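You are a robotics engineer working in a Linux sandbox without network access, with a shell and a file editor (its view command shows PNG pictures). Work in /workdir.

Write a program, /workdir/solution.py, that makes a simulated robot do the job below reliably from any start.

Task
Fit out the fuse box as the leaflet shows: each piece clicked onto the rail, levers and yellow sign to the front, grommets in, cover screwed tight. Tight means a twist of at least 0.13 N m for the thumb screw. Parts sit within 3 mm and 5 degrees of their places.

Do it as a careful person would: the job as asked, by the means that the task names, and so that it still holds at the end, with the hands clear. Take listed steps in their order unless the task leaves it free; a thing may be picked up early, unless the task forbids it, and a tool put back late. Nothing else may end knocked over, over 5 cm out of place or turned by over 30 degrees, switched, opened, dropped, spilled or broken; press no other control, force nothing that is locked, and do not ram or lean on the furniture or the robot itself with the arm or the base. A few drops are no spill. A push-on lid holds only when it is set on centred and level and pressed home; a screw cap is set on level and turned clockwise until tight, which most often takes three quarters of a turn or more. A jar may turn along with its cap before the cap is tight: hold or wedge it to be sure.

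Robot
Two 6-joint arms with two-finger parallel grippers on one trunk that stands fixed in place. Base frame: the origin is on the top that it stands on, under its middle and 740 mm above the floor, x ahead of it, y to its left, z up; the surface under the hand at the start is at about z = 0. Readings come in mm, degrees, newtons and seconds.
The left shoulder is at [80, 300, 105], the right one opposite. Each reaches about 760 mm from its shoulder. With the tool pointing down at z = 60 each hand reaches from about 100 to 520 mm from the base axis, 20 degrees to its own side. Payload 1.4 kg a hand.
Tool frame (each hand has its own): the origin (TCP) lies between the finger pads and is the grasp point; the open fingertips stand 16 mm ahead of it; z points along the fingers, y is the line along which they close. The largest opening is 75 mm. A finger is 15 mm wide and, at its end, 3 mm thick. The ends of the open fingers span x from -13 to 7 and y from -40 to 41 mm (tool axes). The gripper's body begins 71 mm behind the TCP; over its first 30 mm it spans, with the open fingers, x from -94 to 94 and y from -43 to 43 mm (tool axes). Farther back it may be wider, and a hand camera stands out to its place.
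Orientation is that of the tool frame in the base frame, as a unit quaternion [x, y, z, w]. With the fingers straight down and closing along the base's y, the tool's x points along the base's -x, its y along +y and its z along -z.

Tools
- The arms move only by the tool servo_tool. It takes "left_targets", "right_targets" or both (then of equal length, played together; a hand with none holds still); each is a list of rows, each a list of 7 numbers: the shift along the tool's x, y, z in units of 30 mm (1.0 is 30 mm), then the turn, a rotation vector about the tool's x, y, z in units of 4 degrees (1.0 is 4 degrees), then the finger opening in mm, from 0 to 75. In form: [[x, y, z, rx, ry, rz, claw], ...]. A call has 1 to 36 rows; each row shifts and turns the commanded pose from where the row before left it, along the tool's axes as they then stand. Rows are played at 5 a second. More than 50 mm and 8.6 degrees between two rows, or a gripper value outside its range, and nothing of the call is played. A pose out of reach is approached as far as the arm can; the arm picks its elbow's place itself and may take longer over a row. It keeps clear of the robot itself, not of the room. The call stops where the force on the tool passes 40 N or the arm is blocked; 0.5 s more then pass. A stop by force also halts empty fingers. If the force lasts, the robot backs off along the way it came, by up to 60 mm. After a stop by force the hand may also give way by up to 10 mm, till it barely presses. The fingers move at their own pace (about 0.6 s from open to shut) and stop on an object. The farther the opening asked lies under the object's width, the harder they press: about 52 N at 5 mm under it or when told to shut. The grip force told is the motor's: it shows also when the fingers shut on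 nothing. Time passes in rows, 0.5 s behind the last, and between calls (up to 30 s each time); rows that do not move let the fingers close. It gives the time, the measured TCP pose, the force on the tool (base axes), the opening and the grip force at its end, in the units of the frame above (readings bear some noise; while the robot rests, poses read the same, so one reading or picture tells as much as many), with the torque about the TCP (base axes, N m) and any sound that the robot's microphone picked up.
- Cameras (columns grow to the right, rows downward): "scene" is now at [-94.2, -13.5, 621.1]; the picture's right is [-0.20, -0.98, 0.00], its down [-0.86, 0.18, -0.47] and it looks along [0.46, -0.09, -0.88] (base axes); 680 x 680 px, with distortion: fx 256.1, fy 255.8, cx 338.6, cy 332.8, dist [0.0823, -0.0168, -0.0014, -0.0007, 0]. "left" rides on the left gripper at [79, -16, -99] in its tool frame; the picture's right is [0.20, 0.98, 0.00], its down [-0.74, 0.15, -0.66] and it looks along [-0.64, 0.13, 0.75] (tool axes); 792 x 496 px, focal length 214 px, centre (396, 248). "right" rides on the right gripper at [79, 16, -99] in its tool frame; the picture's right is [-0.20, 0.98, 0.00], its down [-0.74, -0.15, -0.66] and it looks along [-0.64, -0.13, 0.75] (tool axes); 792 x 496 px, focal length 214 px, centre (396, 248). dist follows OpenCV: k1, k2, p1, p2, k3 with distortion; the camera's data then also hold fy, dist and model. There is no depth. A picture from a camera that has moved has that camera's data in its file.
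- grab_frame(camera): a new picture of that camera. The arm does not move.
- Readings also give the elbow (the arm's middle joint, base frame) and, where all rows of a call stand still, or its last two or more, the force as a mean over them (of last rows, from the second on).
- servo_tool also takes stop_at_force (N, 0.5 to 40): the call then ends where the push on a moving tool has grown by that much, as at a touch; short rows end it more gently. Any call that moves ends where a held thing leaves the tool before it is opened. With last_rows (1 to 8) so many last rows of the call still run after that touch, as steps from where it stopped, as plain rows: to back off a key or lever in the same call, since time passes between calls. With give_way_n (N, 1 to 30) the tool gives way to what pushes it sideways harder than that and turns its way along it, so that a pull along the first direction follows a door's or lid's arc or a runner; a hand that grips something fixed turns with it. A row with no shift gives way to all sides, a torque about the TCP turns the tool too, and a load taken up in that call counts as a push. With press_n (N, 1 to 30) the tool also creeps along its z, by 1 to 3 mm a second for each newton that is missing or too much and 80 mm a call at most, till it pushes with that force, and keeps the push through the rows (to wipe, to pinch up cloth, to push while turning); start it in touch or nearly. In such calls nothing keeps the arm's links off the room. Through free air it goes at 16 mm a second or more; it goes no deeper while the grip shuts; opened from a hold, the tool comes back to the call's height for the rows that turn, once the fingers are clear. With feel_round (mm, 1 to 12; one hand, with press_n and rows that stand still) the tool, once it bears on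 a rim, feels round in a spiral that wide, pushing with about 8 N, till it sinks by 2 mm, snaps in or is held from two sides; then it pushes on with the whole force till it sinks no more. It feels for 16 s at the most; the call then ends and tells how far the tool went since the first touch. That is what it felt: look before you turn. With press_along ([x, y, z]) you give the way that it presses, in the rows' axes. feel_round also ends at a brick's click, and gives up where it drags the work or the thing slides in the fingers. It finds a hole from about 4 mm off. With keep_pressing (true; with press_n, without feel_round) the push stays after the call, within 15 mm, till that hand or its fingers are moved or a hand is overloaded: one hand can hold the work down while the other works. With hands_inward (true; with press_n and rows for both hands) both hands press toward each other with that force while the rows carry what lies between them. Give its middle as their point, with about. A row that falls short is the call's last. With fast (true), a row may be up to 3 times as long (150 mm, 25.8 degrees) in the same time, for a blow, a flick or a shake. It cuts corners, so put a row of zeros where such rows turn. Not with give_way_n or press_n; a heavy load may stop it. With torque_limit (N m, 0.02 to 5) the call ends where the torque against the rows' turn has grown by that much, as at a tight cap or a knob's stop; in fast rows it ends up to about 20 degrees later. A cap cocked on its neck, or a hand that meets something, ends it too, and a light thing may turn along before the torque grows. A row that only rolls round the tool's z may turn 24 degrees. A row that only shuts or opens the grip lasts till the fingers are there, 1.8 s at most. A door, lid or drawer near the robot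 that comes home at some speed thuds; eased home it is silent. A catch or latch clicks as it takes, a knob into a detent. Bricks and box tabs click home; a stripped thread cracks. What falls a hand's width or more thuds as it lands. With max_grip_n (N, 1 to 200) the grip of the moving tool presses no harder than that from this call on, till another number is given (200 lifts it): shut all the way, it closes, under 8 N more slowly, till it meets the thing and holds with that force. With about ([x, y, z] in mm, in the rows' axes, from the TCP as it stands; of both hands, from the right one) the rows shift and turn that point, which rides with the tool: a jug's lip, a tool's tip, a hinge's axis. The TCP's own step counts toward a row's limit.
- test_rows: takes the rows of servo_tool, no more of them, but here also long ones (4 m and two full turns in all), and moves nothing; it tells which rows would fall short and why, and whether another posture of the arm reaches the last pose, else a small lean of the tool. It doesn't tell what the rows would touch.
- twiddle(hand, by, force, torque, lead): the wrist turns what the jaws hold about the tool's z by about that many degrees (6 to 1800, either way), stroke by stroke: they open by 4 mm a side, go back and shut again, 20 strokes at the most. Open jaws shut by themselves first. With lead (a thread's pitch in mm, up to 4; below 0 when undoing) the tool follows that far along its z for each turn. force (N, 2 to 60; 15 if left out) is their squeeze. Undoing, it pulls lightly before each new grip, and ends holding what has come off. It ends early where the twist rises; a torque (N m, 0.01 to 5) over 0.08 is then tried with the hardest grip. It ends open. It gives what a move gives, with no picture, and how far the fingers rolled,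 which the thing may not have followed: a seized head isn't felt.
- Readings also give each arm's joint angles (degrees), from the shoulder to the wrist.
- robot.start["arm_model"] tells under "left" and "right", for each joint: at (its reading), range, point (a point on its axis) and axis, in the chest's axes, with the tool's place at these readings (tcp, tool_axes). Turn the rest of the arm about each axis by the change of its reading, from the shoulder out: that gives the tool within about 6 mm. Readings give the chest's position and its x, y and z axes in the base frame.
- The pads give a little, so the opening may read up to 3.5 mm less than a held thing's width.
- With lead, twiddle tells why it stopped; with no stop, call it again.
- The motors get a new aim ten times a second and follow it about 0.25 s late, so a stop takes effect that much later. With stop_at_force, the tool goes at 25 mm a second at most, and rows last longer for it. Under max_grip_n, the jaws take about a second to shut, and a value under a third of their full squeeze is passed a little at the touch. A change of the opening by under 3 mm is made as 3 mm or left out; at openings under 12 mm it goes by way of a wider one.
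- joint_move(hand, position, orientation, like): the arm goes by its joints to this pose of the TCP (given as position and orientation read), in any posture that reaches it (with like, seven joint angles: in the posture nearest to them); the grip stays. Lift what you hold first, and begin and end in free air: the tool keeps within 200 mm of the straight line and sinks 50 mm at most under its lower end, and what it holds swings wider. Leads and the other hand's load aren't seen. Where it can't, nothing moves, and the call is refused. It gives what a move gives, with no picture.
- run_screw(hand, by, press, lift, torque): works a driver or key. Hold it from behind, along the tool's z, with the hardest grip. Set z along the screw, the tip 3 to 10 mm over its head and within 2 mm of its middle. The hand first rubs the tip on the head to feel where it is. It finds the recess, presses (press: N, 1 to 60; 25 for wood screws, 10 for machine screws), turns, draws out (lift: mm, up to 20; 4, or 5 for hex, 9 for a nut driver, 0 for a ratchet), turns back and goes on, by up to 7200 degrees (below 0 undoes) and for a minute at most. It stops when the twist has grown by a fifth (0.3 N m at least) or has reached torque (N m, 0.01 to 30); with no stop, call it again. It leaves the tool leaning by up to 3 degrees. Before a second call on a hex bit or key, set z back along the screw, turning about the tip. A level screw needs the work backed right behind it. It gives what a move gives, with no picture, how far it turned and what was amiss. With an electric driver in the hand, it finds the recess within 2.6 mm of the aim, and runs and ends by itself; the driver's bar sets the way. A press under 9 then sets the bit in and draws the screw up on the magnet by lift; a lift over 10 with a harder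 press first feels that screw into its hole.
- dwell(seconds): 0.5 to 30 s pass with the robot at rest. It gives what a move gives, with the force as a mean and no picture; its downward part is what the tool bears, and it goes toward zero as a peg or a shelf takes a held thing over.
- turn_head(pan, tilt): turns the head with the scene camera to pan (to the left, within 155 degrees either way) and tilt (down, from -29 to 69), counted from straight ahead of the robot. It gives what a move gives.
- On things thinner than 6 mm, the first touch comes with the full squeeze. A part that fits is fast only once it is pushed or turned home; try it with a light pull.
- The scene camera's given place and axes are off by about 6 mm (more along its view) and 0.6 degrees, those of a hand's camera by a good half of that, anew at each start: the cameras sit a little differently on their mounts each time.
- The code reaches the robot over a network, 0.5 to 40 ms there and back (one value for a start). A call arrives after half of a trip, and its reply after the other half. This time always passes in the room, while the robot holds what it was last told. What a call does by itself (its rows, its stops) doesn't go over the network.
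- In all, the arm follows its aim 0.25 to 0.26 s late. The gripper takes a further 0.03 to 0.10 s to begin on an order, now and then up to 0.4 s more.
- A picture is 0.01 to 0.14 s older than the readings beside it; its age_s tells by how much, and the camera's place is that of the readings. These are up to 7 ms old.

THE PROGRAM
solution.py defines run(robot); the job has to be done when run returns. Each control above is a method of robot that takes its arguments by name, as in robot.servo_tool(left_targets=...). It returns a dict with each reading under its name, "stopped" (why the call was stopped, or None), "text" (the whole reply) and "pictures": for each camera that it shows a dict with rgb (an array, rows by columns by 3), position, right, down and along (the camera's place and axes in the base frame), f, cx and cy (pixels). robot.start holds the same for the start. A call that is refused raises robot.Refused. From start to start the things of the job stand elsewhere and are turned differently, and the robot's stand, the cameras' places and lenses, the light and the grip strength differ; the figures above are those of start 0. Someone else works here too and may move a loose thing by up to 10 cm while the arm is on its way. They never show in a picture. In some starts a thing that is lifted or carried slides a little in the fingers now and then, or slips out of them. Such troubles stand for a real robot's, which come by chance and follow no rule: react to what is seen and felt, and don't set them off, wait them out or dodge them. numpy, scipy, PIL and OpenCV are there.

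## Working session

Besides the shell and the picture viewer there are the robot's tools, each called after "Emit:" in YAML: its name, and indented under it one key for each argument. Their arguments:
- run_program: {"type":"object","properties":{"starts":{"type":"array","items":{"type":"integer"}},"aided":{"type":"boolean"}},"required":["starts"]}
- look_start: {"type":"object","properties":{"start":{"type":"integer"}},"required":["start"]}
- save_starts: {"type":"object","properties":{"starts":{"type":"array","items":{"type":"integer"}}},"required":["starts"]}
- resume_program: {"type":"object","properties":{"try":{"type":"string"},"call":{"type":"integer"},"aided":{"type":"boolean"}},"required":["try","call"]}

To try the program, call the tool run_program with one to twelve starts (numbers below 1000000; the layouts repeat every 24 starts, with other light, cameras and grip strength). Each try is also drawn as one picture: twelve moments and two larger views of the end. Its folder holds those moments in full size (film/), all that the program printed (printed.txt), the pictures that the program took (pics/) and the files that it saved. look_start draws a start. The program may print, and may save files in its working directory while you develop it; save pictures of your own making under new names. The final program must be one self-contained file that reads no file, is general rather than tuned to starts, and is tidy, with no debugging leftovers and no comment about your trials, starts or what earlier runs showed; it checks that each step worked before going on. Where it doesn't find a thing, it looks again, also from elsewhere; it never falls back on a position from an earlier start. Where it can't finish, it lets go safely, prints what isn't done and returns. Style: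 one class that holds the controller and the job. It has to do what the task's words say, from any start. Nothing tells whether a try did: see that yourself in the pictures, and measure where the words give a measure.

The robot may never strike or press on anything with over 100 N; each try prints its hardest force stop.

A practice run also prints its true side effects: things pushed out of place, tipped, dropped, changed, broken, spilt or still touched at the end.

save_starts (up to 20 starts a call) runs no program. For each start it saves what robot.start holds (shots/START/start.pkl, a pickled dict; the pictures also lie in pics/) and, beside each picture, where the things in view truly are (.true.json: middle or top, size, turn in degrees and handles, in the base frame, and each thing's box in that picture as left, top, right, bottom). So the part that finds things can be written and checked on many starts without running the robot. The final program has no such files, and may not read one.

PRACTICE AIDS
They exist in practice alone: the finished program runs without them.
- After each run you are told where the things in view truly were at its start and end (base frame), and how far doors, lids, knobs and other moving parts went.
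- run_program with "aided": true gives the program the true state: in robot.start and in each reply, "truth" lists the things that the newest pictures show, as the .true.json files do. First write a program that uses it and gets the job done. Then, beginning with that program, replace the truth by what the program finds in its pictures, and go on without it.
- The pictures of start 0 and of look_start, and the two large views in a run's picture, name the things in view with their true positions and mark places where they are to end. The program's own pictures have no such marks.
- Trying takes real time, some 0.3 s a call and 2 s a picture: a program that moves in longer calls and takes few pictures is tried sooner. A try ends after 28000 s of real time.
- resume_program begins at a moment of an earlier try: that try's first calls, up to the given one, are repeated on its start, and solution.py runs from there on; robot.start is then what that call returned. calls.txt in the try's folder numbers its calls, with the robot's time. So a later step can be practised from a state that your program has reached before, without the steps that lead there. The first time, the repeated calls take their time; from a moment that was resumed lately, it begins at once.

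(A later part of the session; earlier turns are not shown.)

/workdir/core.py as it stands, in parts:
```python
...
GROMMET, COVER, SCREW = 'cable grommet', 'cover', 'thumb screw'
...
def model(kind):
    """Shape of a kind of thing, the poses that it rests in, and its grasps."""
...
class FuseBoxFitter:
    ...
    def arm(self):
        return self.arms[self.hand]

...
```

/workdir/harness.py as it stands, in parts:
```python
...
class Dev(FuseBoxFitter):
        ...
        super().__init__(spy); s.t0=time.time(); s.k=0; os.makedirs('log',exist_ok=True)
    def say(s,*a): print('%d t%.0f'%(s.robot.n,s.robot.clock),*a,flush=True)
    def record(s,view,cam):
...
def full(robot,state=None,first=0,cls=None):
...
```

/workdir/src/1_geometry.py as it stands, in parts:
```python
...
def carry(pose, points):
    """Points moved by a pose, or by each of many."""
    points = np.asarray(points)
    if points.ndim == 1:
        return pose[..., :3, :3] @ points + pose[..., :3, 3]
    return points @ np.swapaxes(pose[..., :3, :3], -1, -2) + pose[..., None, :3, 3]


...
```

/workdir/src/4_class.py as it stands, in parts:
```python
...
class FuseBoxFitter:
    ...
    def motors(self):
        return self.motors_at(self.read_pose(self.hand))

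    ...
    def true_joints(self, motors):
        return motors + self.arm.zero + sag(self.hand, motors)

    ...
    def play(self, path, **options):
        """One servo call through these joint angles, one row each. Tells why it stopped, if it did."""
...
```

Emit:
run_program:
  starts: [20,13,12,10,5,19,2,1,8,9]
  aided: true

```text
start 20: the program ran to its end; ended at 1938 s after 1102 calls; force stops 0; side effects: none; picture: runs/038_start20/film.png
truly, at the start (base frame, mm): cable grommet middle [259.0, -66.0, 13.0], turned -73.0 degrees; cable grommet middle [460.0, -74.0, 13.0], turned -55.0 degrees; fuse box cover middle [372.0, 87.0, 10.0], turned -2.0 degrees; isolator middle [417.0, 662.0, 18.0], turned 58.0 degrees; trip switch middle [397.0, 559.0, 18.0], turned 79.0 degrees; cooker trip middle [280.0, 601.0, 9.0], turned 68.0 degrees; ring trip middle [55.0, 636.0, 9.0], turned 56.0 degrees; heater trip middle [231.0, 723.0, 9.0], turned 70.0 degrees; shed trip middle [412.0, 457.0, 9.0], turned 9.0 degrees; lighting trip middle [440.0, 827.0, 9.0], turned 32.0 degrees; lighting trip middle [158.0, 828.0, 9.0], turned 155.0 degrees; blanking piece middle [329.0, 837.0, 9.0], turned 7.0 degrees; thumb screw middle [92.0, 92.0, 10.0], turned -138.0 degrees; thumb screw middle [176.0, -115.0, 10.0], turned 150.0 degrees; leaflet middle [584.0, 394.0, 133.0], turned -89.0 degrees
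truly, at the end (base frame, mm): fuse box cover middle [285.0, 349.0, 80.0], turned -90.0 degrees; isolator middle [285.0, 269.0, 55.0], turned -90.0 degrees; trip switch middle [285.0, 305.0, 55.0], turned -90.0 degrees; cooker trip middle [285.0, 332.0, 55.0], turned -90.0 degrees; ring trip middle [285.0, 350.0, 55.0], turned -90.0 degrees; heater trip middle [285.0, 368.0, 55.0], turned -90.0 degrees; shed trip middle [285.0, 386.0, 55.0], turned -90.0 degrees; lighting trip middle [285.0, 404.0, 55.0], turned -90.0 degrees; thumb screw middle [285.0, 218.0, 79.0], turned -119.0 degrees; thumb screw middle [285.0, 482.0, 79.0], turned 95.0 degrees
the red isolator slipped out. | the blue heater trip slipped out. | 589 t1008 DRAG green lighting trip [402.8 811.6] [ -65.  -112.6] lean  | the thumb screw is not where it was. | The fuse box is fitted out. | 1102 t1938 END cpu 236

start 13: the program ran to its end; ended at 2039 s after 1286 calls; force stops 0; side effects: none; picture: runs/038_start13/film.png
truly, at the start (base frame, mm): cable grommet middle [301.0, -96.0, 13.0], turned 1.0 degrees; cable grommet middle [356.0, -81.0, 13.0], turned 98.0 degrees; fuse box cover middle [315.0, 91.0, 10.0], turned 2.0 degrees; isolator middle [409.0, 600.0, 18.0], turned -147.0 degrees; trip switch middle [410.0, 839.0, 18.0], turned 174.0 degrees; cooker trip middle [102.0, 747.0, 9.0], turned -50.0 degrees; ring trip middle [305.0, 635.0, 9.0], turned 150.0 degrees; heater trip middle [294.0, 745.0, 9.0], turned -94.0 degrees; shed trip middle [24.0, 549.0, 9.0], turned -20.0 degrees; lighting trip middle [156.0, 576.0, 9.0], turned 175.0 degrees; lighting trip middle [434.0, 468.0, 9.0], turned -174.0 degrees; blanking piece middle [206.0, 874.0, 9.0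], turned 21.0 degrees; thumb screw middle [220.0, -63.0, 19.0], turned -90.0 degrees; thumb screw middle [190.0, -102.0, 10.0], turned 58.0 degrees; leaflet middle [579.0, 400.0, 133.0], turned -90.0 degrees
truly, at the end (base frame, mm): fuse box cover middle [285.0, 351.0, 80.0], turned -91.0 degrees; isolator middle [285.0, 269.0, 55.0], turned -90.0 degrees; trip switch middle [285.0, 305.0, 55.0], turned -90.0 degrees; cooker trip middle [285.0, 332.0, 55.0], turned -90.0 degrees; ring trip middle [285.0, 350.0, 55.0], turned -90.0 degrees; heater trip middle [285.0, 368.0, 55.0], turned -90.0 degrees; shed trip middle [285.0, 386.0, 55.0], turned -90.0 degrees; lighting trip middle [285.0, 404.0, 55.0], turned -90.0 degrees; lighting trip middle [285.0, 422.0, 55.0], turned -90.0 degrees; blanking piece middle [285.0, 440.0, 51.0], turned -90.0 degrees; thumb screw middle [285.0, 482.0, 83.0], turned -5.0 degrees; thumb screw middle [296.0, 133.0, 16.0], turned -176.0 degrees
621 t1069 DRAG thumb screw [ 177.3 -113.2] [-24.7  24.7] lean 0 ytilt  | the screw does not find its thread. | the thumb screw did not stay as it was set down. | the thumb screw is not where it was. x3 | the screw does not find its thread. | the thumb screw is not where it was. | the screw does not find its thread. | Stopped: no more tries. | 1286 t2039 END cpu 296

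start 12: the program ran to its end; ended at 1542 s after 814 calls; force stops 0; side effects: none; picture: runs/038_start12/film.png
truly, at the start (base frame, mm): cable grommet middle [130.0, -120.0, 13.0], turned -104.0 degrees; cable grommet middle [339.0, -100.0, 13.0], turned -131.0 degrees; fuse box cover middle [356.0, 42.0, 10.0], turned 2.0 degrees; isolator middle [55.0, 502.0, 18.0], turned 175.0 degrees; trip switch middle [410.0, 787.0, 18.0], turned -132.0 degrees; cooker trip middle [52.0, 717.0, 9.0], turned 119.0 degrees; ring trip middle [193.0, 644.0, 9.0], turned 79.0 degrees; heater trip middle [250.0, 552.0, 9.0], turned -172.0 degrees; shed trip middle [171.0, 803.0, 35.0], turned -143.0 degrees; lighting trip middle [369.0, 433.0, 9.0], turned -13.0 degrees; lighting trip middle [388.0, 666.0, 9.0], turned 165.0 degrees; blanking piece middle [367.0, 556.0, 9.0], turned -3.0 degrees; thumb screw middle [194.0, -117.0, 10.0], turned 78.0 degrees; thumb screw middle [170.0, -167.0, 19.0], turned -90.0 degrees; leaflet middle [529.0, 350.0, 133.0], turned -90.0 degrees
truly, at the end (base frame, mm): cable grommet middle [308.0, 240.0, 56.0], turned -90.0 degrees; cable grommet middle [308.0, 360.0, 56.0], turned 90.0 degrees; fuse box cover middle [235.0, 301.0, 80.0], turned -90.0 degrees; isolator middle [235.0, 219.0, 55.0], turned -90.0 degrees; trip switch middle [235.0, 255.0, 55.0], turned -90.0 degrees; cooker trip middle [235.0, 282.0, 55.0], turned -90.0 degrees; ring trip middle [235.0, 300.0, 55.0], turned -90.0 degrees; heater trip middle [235.0, 318.0, 55.0], turned -90.0 degrees; shed trip middle [235.0, 336.0, 55.0], turned -90.0 degrees; lighting trip middle [235.0, 372.0, 55.0], turned -90.0 degrees; lighting trip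 middle [235.0, 354.0, 55.0], turned -90.0 degrees; blanking piece middle [235.0, 390.0, 51.0], turned -90.0 degrees; thumb screw middle [235.0, 168.0, 79.0], turned -170.0 degrees; thumb screw middle [235.0, 432.0, 79.0], turned 14.0 degrees; leaflet middle [529.0, 350.0, 133.0], turned -90.0 degrees
612 t1049 DRAG thumb screw [ 196.  -134.2] [ 0. 60.] lean 0 ytilt 0.00 | The fuse box is fitted out. | 814 t1542 END cpu 173

start 10: the program ran to its end; ended at 2181 s after 1269 calls; force stops 0; side effects: none; picture: runs/038_start10/film.png
truly, at the start (base frame, mm): cable grommet middle [257.0, -163.0, 13.0], turned -82.0 degrees; cable grommet middle [362.0, -165.0, 13.0], turned -85.0 degrees; fuse box cover middle [294.0, 3.0, 10.0], turned -5.0 degrees; isolator middle [329.0, 535.0, 18.0], turned -132.0 degrees; trip switch middle [454.0, 637.0, 18.0], turned 111.0 degrees; cooker trip middle [190.0, 607.0, 9.0], turned -65.0 degrees; ring trip middle [23.0, 548.0, 9.0], turned -19.0 degrees; heater trip middle [358.0, 770.0, 9.0], turned 39.0 degrees; shed trip middle [28.0, 688.0, 9.0], turned 128.0 degrees; lighting trip middle [390.0, 349.0, 9.0], turned -52.0 degrees; lighting trip middle [181.0, 521.0, 9.0], turned 62.0 degrees; blanking piece middle [133.0, 814.0, 9.0], turned 3.0 degrees; thumb screw middle [170.0, -113.0, 19.0], turned -90.0 degrees; thumb screw middle [170.0, -167.0, 19.0], turned -90.0 degrees; leaflet middle [529.0, 350.0, 133.0], turned -90.0 degrees
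truly, at the end (base frame, mm): fuse box cover middle [235.0, 300.0, 80.0], turned -90.0 degrees; isolator middle [235.0, 219.0, 55.0], turned -90.0 degrees; trip switch middle [235.0, 255.0, 55.0], turned -90.0 degrees; cooker trip middle [235.0, 282.0, 55.0], turned -90.0 degrees; ring trip middle [235.0, 300.0, 55.0], turned -90.0 degrees; heater trip middle [235.0, 318.0, 55.0], turned -90.0 degrees; shed trip middle [235.0, 336.0, 55.0], turned -90.0 degrees; lighting trip middle [235.0, 372.0, 55.0], turned -90.0 degrees; lighting trip middle [235.0, 354.0, 55.0], turned -90.0 degrees; blanking piece middle [235.0, 390.0, 51.0], turned -90.0 degrees; thumb screw middle [235.0, 168.0, 79.0], turned -143.0 degrees; thumb screw middle [235.0, 432.0, 79.0], turned -150.0 degrees
no free way for the arm. | the yellow trip switch slipped out. | 499 t891 DRAG green lighting trip [370.1 381.5] [-15.5  58. ] lean 0 y | the hand is held up. | the hand did not arrive. | the thumb screw did not stay as it was set down. | the screw does not find its thread. | the thumb screw did not stay as it was set down. | row 6 steps farther than a row can; nothing moved. | The fuse box is fitted out. | 1268 t2181 END cpu 247

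start 5: the program ran to its end; ended at 1856 s after 1028 calls; force stops 0; side effects: none; picture: runs/038_start5/film.png
truly, at the start (base frame, mm): cable grommet middle [199.0, -675.0, 13.0], turned -82.0 degrees; cable grommet middle [325.0, -784.0, 13.0], turned -21.0 degrees; fuse box cover middle [386.0, -635.0, 10.0], turned 3.0 degrees; isolator middle [410.0, -367.0, 18.0], turned -177.0 degrees; trip switch middle [409.0, -265.0, 18.0], turned 0.0 degrees; cooker trip middle [114.0, -154.0, 9.0], turned -136.0 degrees; ring trip middle [439.0, 133.0, 9.0], turned 40.0 degrees; heater trip middle [216.0, 141.0, 9.0], turned 74.0 degrees; shed trip middle [288.0, -83.0, 9.0], turned 124.0 degrees; lighting trip middle [322.0, 170.0, 9.0], turned 170.0 degrees; lighting trip middle [119.0, 9.0, 9.0], turned -80.0 degrees; blanking piece middle [435.0, -40.0, 9.0], turned 113.0 degrees; thumb screw middle [220.0, -763.0, 19.0], turned -90.0 degrees; thumb screw middle [220.0, -817.0, 19.0], turned -90.0 degrees; leaflet middle [568.0, -314.0, 133.0], turned -92.0 degrees
truly, at the end (base frame, mm): cable grommet middle [359.0, -410.0, 56.0], turned -90.0 degrees; fuse box cover middle [284.0, -351.0, 80.0], turned -90.0 degrees; isolator middle [285.0, -431.0, 55.0], turned -90.0 degrees; trip switch middle [285.0, -395.0, 55.0], turned -90.0 degrees; ring trip middle [285.0, -350.0, 55.0], turned -90.0 degrees; lighting trip middle [285.0, -278.0, 55.0], turned -90.0 degrees; blanking piece middle [285.0, -260.0, 51.0], turned -90.0 degrees; thumb screw middle [285.0, -482.0, 79.0], turned -67.0 degrees
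the hand is held up. x2 | the hand did not arrive. | The fuse box is fitted out. | 1028 t1856 END cpu 255

start 19: the program ran to its end; ended at 1668 s after 888 calls; force stops 7, the hardest at 49 N; side effects: none; picture: runs/038_start19/film.png
truly, at the start (base frame, mm): cable grommet middle [292.0, -89.0, 13.0], turned -128.0 degrees; cable grommet middle [374.0, -95.0, 13.0], turned -18.0 degrees; fuse box cover middle [318.0, 85.0, 10.0], turned 4.0 degrees; isolator middle [406.0, 622.0, 18.0], turned -63.0 degrees; trip switch middle [493.0, 747.0, 18.0], turned -98.0 degrees; cooker trip middle [389.0, 860.0, 9.0], turned -81.0 degrees; ring trip middle [97.0, 785.0, 9.0], turned -134.0 degrees; heater trip middle [369.0, 748.0, 9.0], turned -39.0 degrees; shed trip middle [206.0, 845.0, 35.0], turned -26.0 degrees; lighting trip middle [142.0, 624.0, 9.0], turned -99.0 degrees; lighting trip middle [431.0, 459.0, 9.0], turned -152.0 degrees; blanking piece middle [246.0, 738.0, 31.0], turned -94.0 degrees; thumb screw middle [220.0, -63.0, 19.0], turned -90.0 degrees; thumb screw middle [220.0, -117.0, 19.0], turned -90.0 degrees; leaflet middle [579.0, 400.0, 133.0], turned -90.0 degrees
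truly, at the end (base frame, mm): fuse box cover middle [285.0, 350.0, 80.0], turned -90.0 degrees; isolator middle [285.0, 269.0, 55.0], turned -90.0 degrees; trip switch middle [285.0, 305.0, 55.0], turned -90.0 degrees; cooker trip middle [285.0, 332.0, 55.0], turned -90.0 degrees; ring trip middle [285.0, 350.0, 55.0], turned -90.0 degrees; heater trip middle [285.0, 368.0, 55.0], turned -90.0 degrees; shed trip middle [285.0, 386.0, 55.0], turned -90.0 degrees; lighting trip middle [285.0, 404.0, 55.0], turned -90.0 degrees; lighting trip middle [285.0, 422.0, 55.0], turned -90.0 degrees; blanking piece middle [285.0, 440.0, 51.0], turned -90.0 degrees; thumb screw middle [285.0, 482.0, 79.0], turned -147.0 degrees; thumb screw middle [285.0, 218.0, 79.0], turned 95.0 degrees
143 t327 DRAG yellow trip switch [500.5 783. ] [ -65.  -112.6] lean 44 | 198 t421 DRAG orange cooker trip [385.1 895.2] [-30.3 -17.5] lean 44 y | the black shed trip does not click in. | The fuse box is fitted out. | 888 t1668 END cpu 216

start 2: the program ran to its end; ended at 1661 s after 933 calls; force stops 0; side effects: none; picture: runs/038_start2/film.png
truly, at the start (base frame, mm): cable grommet middle [331.0, -112.0, 13.0], turned 63.0 degrees; cable grommet middle [280.0, -120.0, 13.0], turned -117.0 degrees; fuse box cover middle [349.0, 54.0, 10.0], turned -3.0 degrees; isolator middle [306.0, 580.0, 18.0], turned 180.0 degrees; trip switch middle [268.0, 853.0, 18.0], turned -97.0 degrees; cooker trip middle [65.0, 717.0, 9.0], turned 69.0 degrees; ring trip middle [60.0, 514.0, 9.0], turned 118.0 degrees; heater trip middle [347.0, 802.0, 9.0], turned 150.0 degrees; shed trip middle [201.0, 675.0, 9.0], turned 154.0 degrees; lighting trip middle [473.0, 777.0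, 9.0], turned 104.0 degrees; lighting trip middle [449.0, 663.0, 9.0], turned -131.0 degrees; blanking piece middle [312.0, 669.0, 31.0], turned -115.0 degrees; thumb screw middle [220.0, -63.0, 19.0], turned -90.0 degrees; thumb screw middle [220.0, -117.0, 19.0], turned -90.0 degrees; leaflet middle [490.0, 384.0, 133.0], turned -88.0 degrees
truly, at the end (base frame, mm): fuse box cover middle [284.0, 349.0, 80.0], turned -90.0 degrees; isolator middle [285.0, 269.0, 55.0], turned -90.0 degrees; trip switch middle [285.0, 305.0, 55.0], turned -90.0 degrees; cooker trip middle [285.0, 332.0, 55.0], turned -90.0 degrees; ring trip middle [285.0, 350.0, 55.0], turned -90.0 degrees; heater trip middle [285.0, 368.0, 55.0], turned -90.0 degrees; shed trip middle [285.0, 386.0, 55.0], turned -90.0 degrees; lighting trip middle [285.0, 422.0, 55.0], turned -90.0 degrees; lighting trip middle [285.0, 404.0, 55.0], turned -90.0 degrees; blanking piece middle [285.0, 440.0, 51.0], turned -90.0 degrees; thumb screw middle [285.0, 482.0, 79.0], turned 26.0 degrees; thumb screw middle [285.0, 218.0, 79.0], turned -88.0 degrees; leaflet middle [490.0, 384.0, 133.0], turned -88.0 degrees
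ip [488.1 748.7] [-45.  -77.9] lean 36  | row 16 steps farther than a row can; nothing moved. | 468 t802 DRAG green lighting trip [487.7 749.8] [-45.  -77.9] lean 36  | row 10 steps farther than a row can; nothing moved. | 472 t811 DRAG green lighting trip [488.  748.6] [-45.  -77.9] lean 36  | row 9 steps farther than a row can; nothing moved. | 476 t823 DRAG green lighting trip [487.3 749.8] [-45.  -77.9] lean 36  | row 22 steps farther than a row can; nothing moved. | 480 t834 DRAG green lighting trip [489.  747.2] [-125.6  -33.6] lean 3 | The fuse box is fitted out. | 929 t1661 END cpu 206

start 1: the program ran to its end; ended at 1546 s after 905 calls; force stops 0; side effects: none; picture: runs/038_start1/film.png
truly, at the start (base frame, mm): cable grommet middle [290.0, -65.0, 13.0], turned -117.0 degrees; cable grommet middle [394.0, -54.0, 13.0], turned -104.0 degrees; fuse box cover middle [273.0, 69.0, 10.0], turned 3.0 degrees; isolator middle [338.0, 661.0, 18.0], turned -94.0 degrees; trip switch middle [462.0, 697.0, 18.0], turned 58.0 degrees; cooker trip middle [223.0, 728.0, 9.0], turned 6.0 degrees; ring trip middle [422.0, 546.0, 9.0], turned -6.0 degrees; heater trip middle [95.0, 520.0, 9.0], turned -138.0 degrees; shed trip middle [74.0, 659.0, 9.0], turned -124.0 degrees; lighting trip middle [163.0, 855.0, 9.0], turned -72.0 degrees; lighting trip middle [303.0, 766.0, 9.0], turned -164.0 degrees; blanking piece middle [268.0, 558.0, 31.0], turned 71.0 degrees; thumb screw middle [220.0, -63.0, 19.0], turned -90.0 degrees; thumb screw middle [220.0, -117.0, 19.0], turned -90.0 degrees; leaflet middle [579.0, 400.0, 133.0], turned -90.0 degrees
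truly, at the end (base frame, mm): fuse box cover middle [284.0, 351.0, 80.0], turned -90.0 degrees; isolator middle [285.0, 269.0, 55.0], turned -90.0 degrees; trip switch middle [285.0, 305.0, 55.0], turned -90.0 degrees; cooker trip middle [285.0, 332.0, 55.0], turned -90.0 degrees; ring trip middle [285.0, 350.0, 55.0], turned -90.0 degrees; heater trip middle [285.0, 368.0, 55.0], turned -90.0 degrees; shed trip middle [285.0, 386.0, 55.0], turned -90.0 degrees; lighting trip middle [285.0, 422.0, 55.0], turned -90.0 degrees; lighting trip middle [285.0, 404.0, 55.0], turned -90.0 degrees; blanking piece middle [285.0, 440.0, 51.0], turned 90.0 degrees; thumb screw middle [285.0, 482.0, 79.0], turned -145.0 degrees; thumb screw middle [220.0, -16.0, 16.0], turned 34.0 degrees
the fingers miss the screw. x8 | Stopped: no more tries. | 905 t1546 END cpu 191

start 8: the program ran to its end; ended at 2303 s after 1081 calls; force stops 0; side effects: fb screw0 on the floor; picture: runs/038_start8/film.png
truly, at the start (base frame, mm): cable grommet middle [449.0, -86.0, 13.0], turned -139.0 degrees; cable grommet middle [288.0, -95.0, 13.0], turned -107.0 degrees; fuse box cover middle [347.0, 52.0, 10.0], turned -2.0 degrees; isolator middle [482.0, 694.0, 18.0], turned 90.0 degrees; trip switch middle [146.0, 873.0, 18.0], turned 99.0 degrees; cooker trip middle [85.0, 741.0, 9.0], turned -160.0 degrees; ring trip middle [143.0, 544.0, 9.0], turned 115.0 degrees; heater trip middle [476.0, 803.0, 9.0], turned 163.0 degrees; shed trip middle [287.0, 687.0, 9.0], turned -94.0 degrees; lighting trip middle [366.0, 584.0, 9.0], turned 84.0 degrees; lighting trip middle [302.0, 814.0, 9.0], turned -109.0 degrees; blanking piece middle [172.0, 651.0, 31.0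], turned -72.0 degrees; thumb screw middle [220.0, -63.0, 19.0], turned -90.0 degrees; thumb screw middle [220.0, -117.0, 19.0], turned -90.0 degrees; leaflet middle [565.0, 381.0, 133.0], turned -89.0 degrees
truly, at the end (base frame, mm): fuse box cover middle [285.0, 350.0, 80.0], turned -90.0 degrees; isolator middle [285.0, 269.0, 55.0], turned -90.0 degrees; trip switch middle [285.0, 305.0, 55.0], turned -90.0 degrees; cooker trip middle [285.0, 332.0, 55.0], turned -90.0 degrees; ring trip middle [285.0, 350.0, 55.0], turned -90.0 degrees; leaflet middle [565.0, 381.0, 133.0], turned -89.0 degrees
the black shed trip slipped out. | the thumb screw slipped out. | [694] heard: thud, thud, thud, thud | [695] heard: thud | no thumb screw is to be seen. x8 | Stopped: no more tries. | 1081 t2303 END cpu 404

start 9: the program ran to its end; ended at 1722 s after 923 calls; force stops 0; side effects: none; picture: runs/038_start9/film.png
truly, at the start (base frame, mm): cable grommet middle [297.0, -71.0, 13.0], turned -29.0 degrees; cable grommet middle [427.0, -67.0, 13.0], turned -125.0 degrees; fuse box cover middle [315.0, 53.0, 10.0], turned 1.0 degrees; isolator middle [419.0, 375.0, 18.0], turned -23.0 degrees; trip switch middle [122.0, 717.0, 18.0], turned 125.0 degrees; cooker trip middle [233.0, 705.0, 9.0], turned 177.0 degrees; ring trip middle [72.0, 500.0, 9.0], turned 160.0 degrees; heater trip middle [329.0, 821.0, 9.0], turned -71.0 degrees; shed trip middle [197.0, 583.0, 9.0], turned -72.0 degrees; lighting trip middle [414.0, 522.0, 9.0], turned -95.0 degrees; lighting trip middle [216.0, 893.0, 9.0], turned 3.0 degrees; blanking piece middle [328.0, 615.0, 9.0], turned 90.0 degrees; thumb screw middle [220.0, -63.0, 19.0], turned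 -90.0 degrees; thumb screw middle [220.0, -117.0, 19.0], turned -90.0 degrees; leaflet middle [579.0, 400.0, 133.0], turned -90.0 degrees
truly, at the end (base frame, mm): fuse box cover middle [285.0, 350.0, 80.0], turned -90.0 degrees; isolator middle [285.0, 269.0, 55.0], turned -90.0 degrees; trip switch middle [285.0, 305.0, 55.0], turned -90.0 degrees; cooker trip middle [285.0, 332.0, 55.0], turned -90.0 degrees; ring trip middle [285.0, 350.0, 55.0], turned -90.0 degrees; heater trip middle [285.0, 368.0, 55.0], turned -90.0 degrees; shed trip middle [285.0, 386.0, 55.0], turned -90.0 degrees; lighting trip middle [285.0, 422.0, 55.0], turned -90.0 degrees; lighting trip middle [285.0, 404.0, 55.0], turned -90.0 degrees; blanking piece middle [285.0, 440.0, 51.0], turned -90.0 degrees; thumb screw middle [285.0, 482.0, 78.0], turned -42.0 degrees; thumb screw middle [285.0, 218.0, 79.0], turned -101.0 degrees
The fuse box is fitted out. | 923 t1722 END cpu 197
```

```bash
cd /workdir; for s in 1 8; do echo "== $s"; sed -n '/CHECKPOINT s12/,$p' runs/038_start$s/log.txt | grep -v "^  *stand\|#.* id " | cut -c1-140 | head -48; done
```

```text
== 1
607 t1038 CHECKPOINT s12 call 607
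607 t1038 plan thumb screw left cost 5.2 lean 0 w 18.6 final 0.4s
607 t1038 plan thumb screw left cost 5.5 lean 0 w 18.6 final 0.3s
607 t1038 plan thumb screw left cost 5.2 lean 0 w 18.6 final 0.2s
609 t1043 #87 see thumb screw True 0.71 moved [-1.1  0.   0.1 -0.1 -0.  -0. ] facing 0.0 TRUE [220.0, -63.0, 19.0] y-90 t0 err [ 5.4  7.7 -0
609 t1043 #87 see thumb screw True 0.81 moved [ 0.  -0.9 -0.3  0.1  0.  -0.2] facing 0.0 TRUE [220.0, -117.0, 19.0] y-90 t0 err [ 5.7  8.2 -
620 t1066 #88 grip 0.63 n56 [-2.9  0.1 -1.2  0.1  0.7  0. ] w 18.0
626 t1073 over [-1.3 -1.8 13.  -0.  10.1  0.1] lag [-1.6 -2.   7.8] F [-2.0, -1.7, -2.7] w 18.0
627 t1074 touch [-2.1 -2.9 12.5 -0.3 10.3 -0. ] lag [-2.9 -2.2 -5.2] F [0.5, 0.4, 7.3] w 18.0
628 t1076 hook [-1.2 -3.2 12.7 -0.8 10.5  0.3] lag [-10.1   5.7  -9.4] F [0.7, -0.1, 9.0] w 18.0
629 t1077 level [-2.  -2.9 12.5 -0.9  1.2  0.1] lag [ -9.1   2.7 -10.5] F [0.9, 1.6, 10.2] w 18.0
631 t1079 #89 grip 0.78 n59 [-2.7  0.   3.1 -0.   0.3 -0. ] w 18.0
637 t1085 over [  2.8  -0.2  12.1   0.1 -10.4  -0.1] lag [-1.7 -2.6  6.6] F [-0.6, -0.8, -1.2] w 18.0
638 t1087 touch [  3.1  -2.1   9.5  -0.  -10.1   0.2] lag [-1.5 -2.6 -2.3] F [-1.9, -2.5, 3.6] w 18.0
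639 t1088 hook [  1.7  -2.4   9.5  -0.3 -10.2   0. ] lag [ 5.9 -9.8 -2.7] F [-2.3, 0.9, 5.5] w 18.0
640 t1090 level [ 0.1 -2.4  8.6 -0.2 -0.1 -0. ] lag [ 0.3 -6.8 -4.8] F [-0.5, 0.1, 4.4] w 18.0
649 t1101 down [  4.2 -19.2   8.6  -3.9  -0.5  15.7] lag [-13.3 -15.3 -10.5] F [-2.6, -0.9, 6.8] w 18.0
651 t1104 turned [  2.1 -21.4   8.8  -4.2  -1.4 -24.2] lag [-12.1 -13.7  -5. ] F [-0.7, 0.9, 4.3] w 18.0
652 t1106 pull [ -0.6  -6.8  14.   -1.2   0.  -24.7] lag [-0.7 -4.1  8.6] F [-0.7, 0.3, -1.4] w 18.0
654 t1107 #90 grip 0.76 n55 [-0.2  0.1 -0.   0.  -0.1  0. ] w 18.0
660 t1114 over [  0.1  -3.8  13.3 -10.    0.1   0.1] lag [-1.4 -1.2  8.6] F [0.8, 0.1, -0.7] w 18.0
661 t1116 touch [  0.   -4.5   8.9 -10.2   0.1   0.1] lag [-2.8 -2.2 -1.8] F [-1.0, 0.5, 7.0] w 18.0
662 t1117 hook [ -0.6  -4.4   9.  -10.4   0.2   0.1] lag [-17.5 -16.5  -8.1] F [0.4, 0.8, 6.0] w 18.0
663 t1118 level [ 0.4 -3.6  8.6 -1.1  0.1  0.3] lag [-11.6 -11.   -6.6] F [-1.7, -2.0, 5.5] w 18.0
672 t1129 down [ 14.1 -15.5  -2.4  -2.6  -3.2  15.8] lag [ -5.8 -18.3   0.3] F [1.0, 2.6, 1.4] w 18.0
674 t1132 turned [ 11.2 -20.4  -2.3  -2.6  -3.3 -23.7] lag [ -6.6 -18.2   5.6] F [-0.1, 2.7, 0.5] w 18.0
675 t1134 pull [  8.3 -21.5   2.7  -3.8  -2.7 -24.1] lag [ -3.9 -17.2   9. ] F [-0.6, 2.2, -1.9] w 18.0
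677 t1135 #91 grip 0.86 n63 [ 1.2  0.2 -1.1  0.  -1.2  0. ] w 18.0
683 t1142 over [ 0.3  0.  11.6 10.4 -0.4  0. ] lag [-1.8 -3.9  7.7] F [2.1, 1.6, 0.7] w 18.0
684 t1144 touch [ 0.3 -1.7  9.3 10.  -0.3  0. ] lag [-3.3 -2.6 -2.1] F [2.3, 2.9, 8.6] w 18.0
685 t1145 hook [ 0.8 -1.7  9.2 10.1 -0.2  0.2] lag [10.  11.  -3.6] F [-3.6, -2.7, 5.3] w 18.0
686 t1147 level [ 0.6 -2.   9.4  0.1 -0.1  0.1] lag [ 4.   5.6 -5.2] F [1.3, 0.0, 8.5] w 18.0
695 t1157 down [  4.3 -23.6   8.8  -4.7  -0.4  15.6] lag [-16.1 -17.9 -10.8] F [-0.6, 1.1, 7.9] w 18.0
697 t1161 turned [  2.9 -24.7   8.9  -4.8  -1.6 -24.1] lag [-13.5 -16.3  -5.2] F [1.8, 2.3, 5.5] w 18.0
698 t1162 pull [ -2.6  -5.7  13.1  -1.1   0.4 -24.7] lag [-1.3 -2.9  9.5] F [0.0, 0.5, -1.0] w 18.0
700 t1164 #92 grip 0.86 n55 [ 0.7  0.1 -1.3 -0.   0.1  0. ] w 18.0
706 t1171 over [-1.8 -0.2 10.1  1.   9.8  0.1] lag [-3.  -0.5  5.6] F [-1.2, -2.0, 0.9] w 18.0
707 t1172 touch [-2.3  0.3  9.7  0.9 10.2  0.1] lag [-1.6 -0.3 -2.7] F [-0.4, 1.7, 6.7] w 18.0
708 t1173 hook [-1.6  0.2 10.6  0.3 10.3  0.2] lag [-8.7  7.9 -7.5] F [0.4, -0.5, 6.1] w 18.0
709 t1175 level [2.  0.1 5.9 0.6 0.1 0.2] lag [-5.5  2.2 -4.4] F [-1.4, -0.3, 7.8] w 18.0
718 t1185 down [ 1.1  0.1  4.   0.3 -0.4 15.3] lag [-4.2 -2.2 -6.1] F [-2.1, 0.3, 9.0] w 18.0
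720 t1189 turned [  0.6  -1.    3.9   0.4   0.1 -24.6] lag [-1.1 -1.3 -0.7] F [-0.6, 0.2, 3.1] w 18.0
721 t1190 pull [  1.   -1.3   4.1   0.3  -0.1 -24.7] lag [ 3.5 -2.2 13.3] F [-2.1, -1.7, -5.4] w 18.0
724 t1195 CHECKPOINT s13 call 724
724 t1195 plan thumb screw left cost 5.5 lean 0 w 18.6 final 0.2s
726 t1200 #93 see thumb screw True 0.75 moved [-2.1 -0.1  0.4 -0.  -0.1  0.6] facing 0.0 TRUE [220.0, -117.0, 19.0] y-90 t0 err [ 4.   7.  -
726 t1200 #93 see screw holder True 0.77 moved [ 0.3 -0.5 -0.9 -0.1 -0.   0. ] facing 0.0 
736 t1214 #94 grip 0.81 n67 [ 0.2  0.2 -2.7  0.1  0.3  0. ] w 18.0
== 8
676 t1081 CHECKPOINT s12 call 676
676 t1081 plan thumb screw left cost 5.4 lean 0 w 18.6 final 0.4s
676 t1081 plan thumb screw left cost 5.2 lean 0 w 18.6 final 0.2s
676 t1081 plan thumb screw left cost 5.2 lean 0 w 18.6 final 0.1s
678 t1085 #98 see thumb screw True 0.59 moved [ 5.7  2.7 -0.1 -0.   0.  -0.1] facing 0.0 TRUE [220.0, -63.0, 19.0] y-90 t0 err [-0.8  3.6 -0
678 t1085 #98 see thumb screw True 0.76 moved [ 0.4 -0.7 -0.   0.4 -0.3  0.3] facing 0.0 TRUE [220.0, -117.0, 19.0] y-90 t0 err [ 4.5  7.1 -
687 t1100 #99 grip 0.69 n60 [ 5.3  0.5 -4.3  0.   1.7  0. ] w 17.8
690 t1104 over [-1.3  0.4 14.5 -0.2  9.7 -0. ] lag [-1.7  0.3  0.5] F [0.3, -0.6, 0.2] w 17.8
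691 t1106 touch [-0.6 -0.7 10.4 -0.   9.8 -0. ] lag [-0.5  0.3 -3. ] F [-0.4, 1.0, 1.7] w 17.8
   [692] STOP stopped in row 4 (left hand): the held thing left the tool; the commanded pose is now the measured one
Trying again: the thumb screw slipped out.
692 t1107 RECOVER thumb screw held False w 0.0 tool [302.  477.2  92.7]
693 t1107   truth [([-290.0, 649.0, -159.0], -33.0, 143), ([220.0, -117.0, 19.0], -90.0, 0)]
   [694] heard: thud, thud, thud, thud
   [695] heard: thud
700 t1116 plan thumb screw left cost 5.4 lean 0 w 18.6 final 0.1s
702 t1122 #103 see thumb screw True 0.69 moved [-1.  -0.2 -0.1  0.1 -0.   0.2] facing 0.0 TRUE [220.0, -117.0, 19.0] y-90 t0 err [ 3.7  6.4 
711 t1138 #104 grip 0.75 n58 [-2.6  0.1  0.1 -0.   1.2  0. ] w 18.0
713 t1142 over [-1.   0.6 15.2  0.1  9.4  0. ] lag [ 2.  -0.5 -0.3] F [-0.2, -0.4, -0.8] w 18.0
714 t1143 touch [ 0.5  0.5  8.3 -0.2  9.3  0.1] lag [ 0.7 -0.9 -0.9] F [0.5, 0.0, 0.2] w 18.0
715 t1144 hook [ 5.1  0.8  6.4  0.2  8.6 -0.1] lag [-4.5  5.3 -3.4] F [1.2, -0.6, 0.9] w 18.0
716 t1146 level [ 4.7  1.3  4.7  0.3 -0.6  0.4] lag [-2.9  2.  -2.7] F [-1.9, -2.8, -1.0] w 18.0
725 t1156 down [ 0.4  1.8  3.1  0.5 -0.1 14.9] lag [-3.  -0.8 -4.9] F [-1.3, -0.5, 1.8] w 18.0
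727 t1160 turned [ -0.6   1.    2.7   0.4   0.2 -24.9] lag [-0.5  0.9  0.6] F [-3.1, -1.5, -2.4] w 18.0
728 t1161 pull [ -0.1   0.5   3.2   0.3   0.1 -24.9] lag [ 4.   0.  12.9] F [1.1, 0.0, -6.6] w 18.0
731 t1165 CHECKPOINT s13 call 731
737 t1179 #107 see screw holder True 0.86 moved [-1.  -0.6 -0.1  0.2 -0.1  0.3] facing 0.0 
737 t1179   stand 0.23/32/0.06
737 t1179   stand 0.18/24/0.20
737 t1179   stand 0.23/32/0.06
737 t1179   stand 0.18/24/0.20
741 t1200 #109 see screw holder True 0.90 moved [ 1.2  1.3 -0.5 -0.3 -0.1 -0.4] facing 0.0 
741 t1200   stand 0.04/4/0.25
741 t1200   stand 0.13/15/0.23
744 t1210 #110 leaflet 89 
748 t1223 #112 see screw holder True 0.87 moved [-1.2 -1.4  0.5  0.   0.   0.1] facing 0.0 
748 t1223   stand 0.16/21/0.39
748 t1223   stand 0.04/5/0.28
748 t1223   stand 0.16/21/0.39
748 t1223   stand 0.04/5/0.28
752 t1237 #114 leaflet 121 TRUE [565.0, 381.0, 133.0] y-89 t0 err [ 3.5  7.3 -0.5]
754 t1240 #115 leaflet 145 
756 t1245   stand 0.14/20/0.39
758 t1251 #117 see screw holder True 0.76 moved [ 0.3  1.7  0.   0.2  0.2 -0.3] facing 0.0 
762 t1264   stand 0.18/27/0.31
764 t1269 #120 see screw holder True 0.88 moved [-1.8 -2.  -0.6  0.1 -0.1  0.4] facing 0.0 
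764 t1269   stand 0.05/6/0.14
779 t1310   stand 0.16/21/0.22
```

```bash
cd /workdir && sed -n '/CHECKPOINT s13/,$p' runs/038_start1/log.txt | grep -v "^  *stand\|#.* id \|twists" | cut -c1-130 | head -32; echo == 13; sed -n '/CHECKPOINT s13/,$p' runs/038_start13/log.txt | grep -v "  stand\| touch\| hook\| turned\|leaflet" | cut -c1-150 | head -64; python - <<'EOF'
from harness import *
for g in model(SCREW).grasps[:8]: print(g.lean,g.seats,round(g.cost,1),carry(inv(g.pose),np.array([0,0,25.])))
EOF
```

```text
724 t1195 CHECKPOINT s13 call 724
724 t1195 plan thumb screw left cost 5.5 lean 0 w 18.6 final 0.2s
726 t1200 #93 see thumb screw True 0.75 moved [-2.1 -0.1  0.4 -0.  -0.1  0.6] facing 0.0 TRUE [220.0, -117.0, 19.0] y-90 t0 err [ 
726 t1200 #93 see screw holder True 0.77 moved [ 0.3 -0.5 -0.9 -0.1 -0.   0. ] facing 0.0 
736 t1214 #94 grip 0.81 n67 [ 0.2  0.2 -2.7  0.1  0.3  0. ] w 18.0
742 t1221 over [ 1.2  0.3 11.6  0.3  9.8  0. ] lag [-6.3 -4.2  7.3] F [0.6, 0.6, -0.1] w 18.0
743 t1223 touch [ 2.5  1.1 11.5 -0.1  9.6  0.3] lag [-3.7 -1.1 -3.8] F [2.7, -1.6, 8.3] w 18.0
744 t1224 hook [ 2.   1.  11.7 -0.4  9.6  0.2] lag [14.9 -2.7 -7.9] F [-2.7, 0.8, 6.6] w 18.0
745 t1225 level [ 1.5  0.  11.3 -1.2  0.3  0. ] lag [ 8.8 -2.  -7.5] F [0.4, 0.4, 10.5] w 18.0
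747 t1227 #95 grip 0.86 n67 [-1.5  0.1  1.3 -0.   1.3  0. ] w 18.0
753 t1234 over [ 2.7 -0.3 10.5  0.  -9.6 -0. ] lag [-1.6 -3.2  7.6] F [-1.1, 1.4, -2.0] w 18.0
754 t1235 touch [  4.7   0.7  10.4  -0.3 -10.3   0.1] lag [-2.9 -0.8 -2.6] F [1.0, -1.5, 7.7] w 18.0
755 t1236 hook [  4.3  -0.5  10.3  -0.7 -10.4  -0. ] lag [-21.3   3.   -5.4] F [3.1, -0.4, 6.6] w 18.0
756 t1238 level [ 4.4  0.6 10.4 -0.8 -1.7  0.3] lag [-13.5   0.6  -5.6] F [0.0, -0.3, 6.7] w 18.0
765 t1248 down [ 8.4  1.4  2.  -0.3 -1.1 14.9] lag [-7.3 -0.4 -2.3] F [3.3, -1.1, 6.2] w 17.8
767 t1252 turned [  7.6  -3.3   1.9  -1.4  -1.3 -24.4] lag [-6.6  1.7  1.8] F [-0.2, -0.7, 3.0] w 17.8
768 t1254 pull [  5.2  -1.6   4.   -1.   -0.7 -24.6] lag [-5.1  0.9  9.1] F [-0.2, 0.2, -2.6] w 17.8
771 t1258 CHECKPOINT s14 call 771
   [785] STOP stopped in row 4 (left hand): the torque grew by the amount asked; the commanded pose is now the measured one
   [848] STOP stopped in row 5 (left hand): the torque grew by the amount asked; the commanded pose is now the measured one
858 t1481 CHECKPOINT s15 call 858
Trying again: the fingers miss the screw.
865 t1491 RECOVER None held False w 0.0 tool [286.3 222.7  96.3]
Trying again: the fingers miss the screw.
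870 t1498 RECOVER None held False w 0.0 tool [286.8 223.6  97. ]
Trying again: the fingers miss the screw.
875 t1505 RECOVER None held False w 0.0 tool [287.5 223.5  96.5]
Trying again: the fingers miss the screw.
880 t1511 RECOVER None held False w 0.0 tool [286.8 224.   97. ]
Trying again: the fingers miss the screw.
885 t1518 RECOVER None held False w 0.0 tool [287. 224.  97.]
Trying again: the fingers miss the screw.
== 13
621 t1069 CHECKPOINT s13 call 621
621 t1069 plan thumb screw left cost inf lean 0 w 18.6 final 1.5s
621 t1069 DRAG thumb screw [ 177.3 -113.2] [-24.7  24.7] lean 0 ytilt 0.00
623 t1075 #89 see thumb screw True 0.83 moved [-1.1  0.5  1.6  0.   0.  -0. ] facing 0.0 TRUE [190.0, -102.0, 10.0] y58 t91 err [-4.5  3.9 -0.2]
627 t1081 on top  lag [-5.3 -0.1 -7.2] F [-0.3, -2.6, 4.0] w 10.0
628 t1084 dragged  lag [-5.1 -2.5  4.8] F [0.6, -0.9, 0.1] w 10.0
631 t1087 #90 see thumb screw True 0.87 moved [-0. -0.  0. -0. -0. -0.] facing 0.0 TRUE [180.0, -94.0, 9.0] y149 t91 err [-3.4  5.5 -0.2]
631 t1087 plan thumb screw left cost 35.1 lean -90 w 31.0 [198.3 -18.4   9.3] ypr[ 55. -90.] 1.4s
633 t1094 #91 see thumb screw True 0.79 moved [ 0.1  1.2 -1.9 -0.  -0.1 -0. ] facing 0.0 TRUE [180.0, -94.0, 9.0] y149 t91 err [-5.4  4.4  0.3]
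633 t1094 #91 see screw holder True 0.79 moved [ 1.1 -1.   0.3 -0.5  0.1  0.1] facing 0.0 
644 t1108 #92 grip 0.80 n99 [-1.6 -0.2 -0.4  0.  -0.3 -0. ] w 30.3
644 t1108 #92 see screw holder True 0.81 moved [-0.2 -0.8  0.   0.2 -0.1 -0.1] facing 0.0 
652 t1117 #93 see thumb screw True 0.81 moved [-1.6  1.2 -0.6  2.   0.1  0.1] facing 0.0 TRUE [211.0, -9.0, 9.0] y144 t91 err [-3.   3.8 -0.7]
652 t1117 plan thumb screw left cost 11.6 lean -52 w 18.6 final 0.1s
655 t1123 #94 see thumb screw True 0.84 moved [ 0.2  0.3 -0.   0.   0.   0. ] facing 0.0 TRUE [211.0, -9.0, 9.0] y144 t91 err [-3.3  4.   0.1]
655 t1123 #94 see screw holder True 0.61 moved [-0.1  0.2  0.2 -0.2  0.3 -0.2] facing 0.0 
655 t1123 #94 id [238.7 -73.4] 51 -> None | cabl 0.51/68/0.23/0.7
665 t1142 #95 grip 0.92 n105 [ 2.4 -0.1  0.3  0.   0.1 -0. ] w 17.9
671 t1150 over [ 0.8 -1.7 13.7 -0.1 10.   0.3] lag [-3.  -2.6  4.9] F [0.6, 0.3, -0.5] w 17.9
674 t1154 level [ 2.4 -1.5  9.6 -0.2  0.  -0.6] lag [-4.1  1.9 -5.9] F [-3.3, -3.5, 7.7] w 17.9
683 t1164 down [ 5.6 -0.5  6.2  0.3 -0.9 14.8] lag [-10.2  -4.1  -9.3] F [-1.1, -0.5, 6.6] w 17.9
686 t1169 pull [  8.2  -6.9  16.8  -1.3  -1.6 -24.3] lag [ 6.6 -5.6 18.8] F [0.3, 1.1, -1.5] w 17.9
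688 t1171 #96 grip 0.83 n86 [ 0.4  0.  -0.9 -0.  -0.2  0. ] w 17.9
694 t1178 over [  3.   -3.6  13.2  -1.3 -10.2   0.1] lag [-2.8 -2.1  7.9] F [2.0, 1.9, -2.9] w 17.9
697 t1182 level [ 5.3 -4.5 10.1 -0.9 -1.  -0.2] lag [-14.3  -0.7 -11.6] F [-2.3, 0.2, 6.3] w 17.9
706 t1193 down [ 15.2 -12.7  10.   -3.4  -3.6  15.4] lag [-21.    0.9 -12. ] F [0.3, 2.3, 3.4] w 17.9
709 t1198 pull [ 15.7 -17.2  33.   -4.3  -4.5 -23.6] lag [-2.2 -1.6  7.8] F [1.4, 0.7, 1.7] w 17.9
711 t1200 #97 grip 0.88 n102 [ 0.1 -0.1 -0.6 -0.  -0.1  0. ] w 17.9
717 t1207 over [  1.7  -5.7  12.6 -10.4   0.2  -0.2] lag [-4.  -1.9  5.8] F [-0.1, 1.1, -1.4] w 17.9
720 t1211 level [ 7.3 -4.9 11.  -1.5 -1.3  0.1] lag [-17.    8.7 -11.1] F [0.3, 0.4, 5.3] w 17.9
729 t1222 down [ 16.3 -15.1  11.   -4.1  -3.6  15.6] lag [-22.8   2.2 -12.9] F [0.9, -2.0, 6.3] w 17.9
732 t1227 pull [ 15.8 -16.7  32.5  -4.2  -4.4 -23.5] lag [-2.1 -1.9  8.9] F [-0.4, 1.0, -1.8] w 17.9
734 t1228 #98 grip 0.87 n100 [ 0.1 -0.1 -0.4 -0.  -0.1  0. ] w 17.9
740 t1235 over [ 1.7 -3.6 14.3  8.9 -0.   0.1] lag [-3.2 -0.6  6.8] F [0.2, 0.8, -1.5] w 17.9
743 t1240 level [ 7.6 -9.4 11.3 -1.7 -1.1  0.2] lag [-9.7 -4.3 -8.1] F [-2.4, -1.4, 4.5] w 17.9
752 t1250 down [ 16.4 -12.9  11.4  -3.4  -3.7  15.4] lag [-22.    0.8 -13.3] F [0.5, 1.1, 5.0] w 17.9
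755 t1255 pull [ 15.5 -17.   32.5  -4.3  -4.4 -23.6] lag [-1.9 -1.6  9.5] F [0.1, -0.4, -1.1] w 17.9
757 t1257 #99 grip 0.89 n102 [-0.   0.  -0.1 -0.   0.2  0. ] w 17.9
763 t1264 over [ 0.8 -2.7 12.8  0.   9.7  0.1] lag [-2.6 -1.3  6.2] F [-0.4, 1.8, -0.8] w 17.9
766 t1268 level [11.3 -5.7 10.7 -1.2 -1.8  1. ] lag [-12.1   1.5  -6.5] F [1.2, 2.9, 2.6] w 17.9
775 t1279 down [ 14.9 -15.6  11.1  -4.4  -3.1  15.3] lag [-22.1   2.9 -13.1] F [2.7, -1.1, 5.8] w 17.9
778 t1284 pull [ 15.5 -17.   32.   -4.4  -4.5 -23.7] lag [-1.9 -1.9  9.4] F [-1.3, -0.6, -1.0] w 17.9
780 t1286 #100 grip 0.89 n100 [ 0.2 -0.1 -0.2 -0.  -0.2  0. ] w 17.9
786 t1293 over [  3.4  -5.1  13.3  -1.  -10.2   0. ] lag [-4.  -1.8  5. ] F [0.8, 1.2, -0.2] w 17.9
789 t1298 level [ 7.4 -4.8 11.4 -0.9 -1.8  0.3] lag [-15.7  -0.6 -12.6] F [-2.1, -2.8, 8.1] w 17.9
798 t1308 down [ 15.3 -14.4  11.2  -3.8  -3.4  15.6] lag [-22.    2.3 -13.2] F [1.0, -0.6, 6.6] w 17.9
801 t1313 pull [ 16.4 -17.1  34.1  -4.4  -4.4 -23.5] lag [-2.7 -2.1  7.4] F [-1.1, 0.4, -2.8] w 17.9
803 t1315 #101 grip 0.89 n101 [ 0.3 -0.  -0.4 -0.  -0.1  0. ] w 17.9
809 t1322 over [  2.9  -5.4  13.7 -11.   -0.    0.6] lag [-4.4 -2.1  6.5] F [-0.3, -1.5, 0.9] w 17.9
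812 t1326 level [ 6.1 -6.9 10.7 -1.7 -0.5 -0.2] lag [-17.5  10.4 -11.3] F [-1.8, 0.2, 6.5] w 17.9
821 t1337 down [ 17.5 -14.5  10.9  -3.8  -3.9  15.4] lag [-23.5   1.6 -12.7] F [0.2, 0.8, 4.9] w 17.9
824 t1342 pull [ 16.6 -17.8  33.4  -4.2  -4.6 -23.4] lag [-3.  -1.2  8. ] F [-0.6, 1.0, -2.2] w 17.9
826 t1344 #102 grip 0.90 n102 [ 0.3 -0.1 -0.4 -0.   0.2  0. ] w 17.9
832 t1351 over [ 0.6 -0.8 12.   9.7 -0.1  0.1] lag [-3.9  0.6  4.7] F [1.7, -1.9, 1.7] w 17.9
835 t1355 level [ 4.6  0.4 10.6  1.  -0.8 -0.4] lag [-3.7 -9.5 -7.5] F [-5.5, -2.8, 7.8] w 17.9
844 t1366 down [ 8.7 -1.4  2.9 -0.  -1.4 15.4] lag [-12.9  -4.6  -6. ] F [0.6, 2.5, 3.1] w 17.9
847 t1371 pull [ 17.3 -16.4  24.2  -4.   -4.3 -23.6] lag [-3.  -3.4 10.1] F [0.1, -1.8, -1.9] w 17.9
Trying again: the screw does not find its thread.
848 t1373 RECOVER thumb screw held True w 17.9 tool [280.7 220.9 112.6]
851 t1381 #103 grip 0.66 n80 [ 1.5  0.1 -2.9  0.  -0.4 -0. ] w 17.9
858 t1389 #104 see thumb screw False 0.35 moved [0. 0. 0. 0. 0. 0.] facing 0.0 
Trying again: the thumb screw did not stay as it was set down.
858 t1389 RECOVER thumb screw held False w 37.7 tool [213.7 705.5  48.5]
859 t1389   truth []
0 True 0.9 [-2.5  0.   7. ]
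0 True 0.9 [0.5 0.  6. ]
-15 True 3.9 [-1.9  0.   8.3]
-15 True 3.9 [-1.2 -0.   8.5]
-30 True 4.0 [0.3 0.  8.5]
-30 True 3.9 [-2.5 -0.   7.2]
-45 True 4.1 [-1.8  0.  11. ]
-45 True 4.3 [ 1.8  0.  11. ]
```

```bash
cd /workdir && python - <<'EOF'
s=open('harness.py').read()
s=s.replace("    def say(s,*a):","""    def play(s,path,**o):
        a0=s.arm.aim.copy(); q0=s.motors()
        try: return super().play(path,**o)
        finally:
            P=np.vstack([s.true_joints(a0),path]); open('plays.txt','a').write(' '.join('%.3f'%x for x in np.r_[s.robot.n,s.hand=='left',bool(s.held),bool(s.reading['stopped']),s.arm.exact,s.arm.aim,s.motors(),a0,q0,P[-1]-P[max(len(P)-4,0)],s.reading[s.hand+'_ft_force']])+'\\n')
    def say(s,*a):""",1)
open('harness.py','w').write(s)
EOF
cat > solution.py <<'EOF'
import sys; sys.path.insert(0,'/workdir')
from harness import *
class D(Dev):
    def steps(s): return super().steps()[:2]
def run(robot): full(robot,cls=D)
EOF
```

```text
(no output)
```

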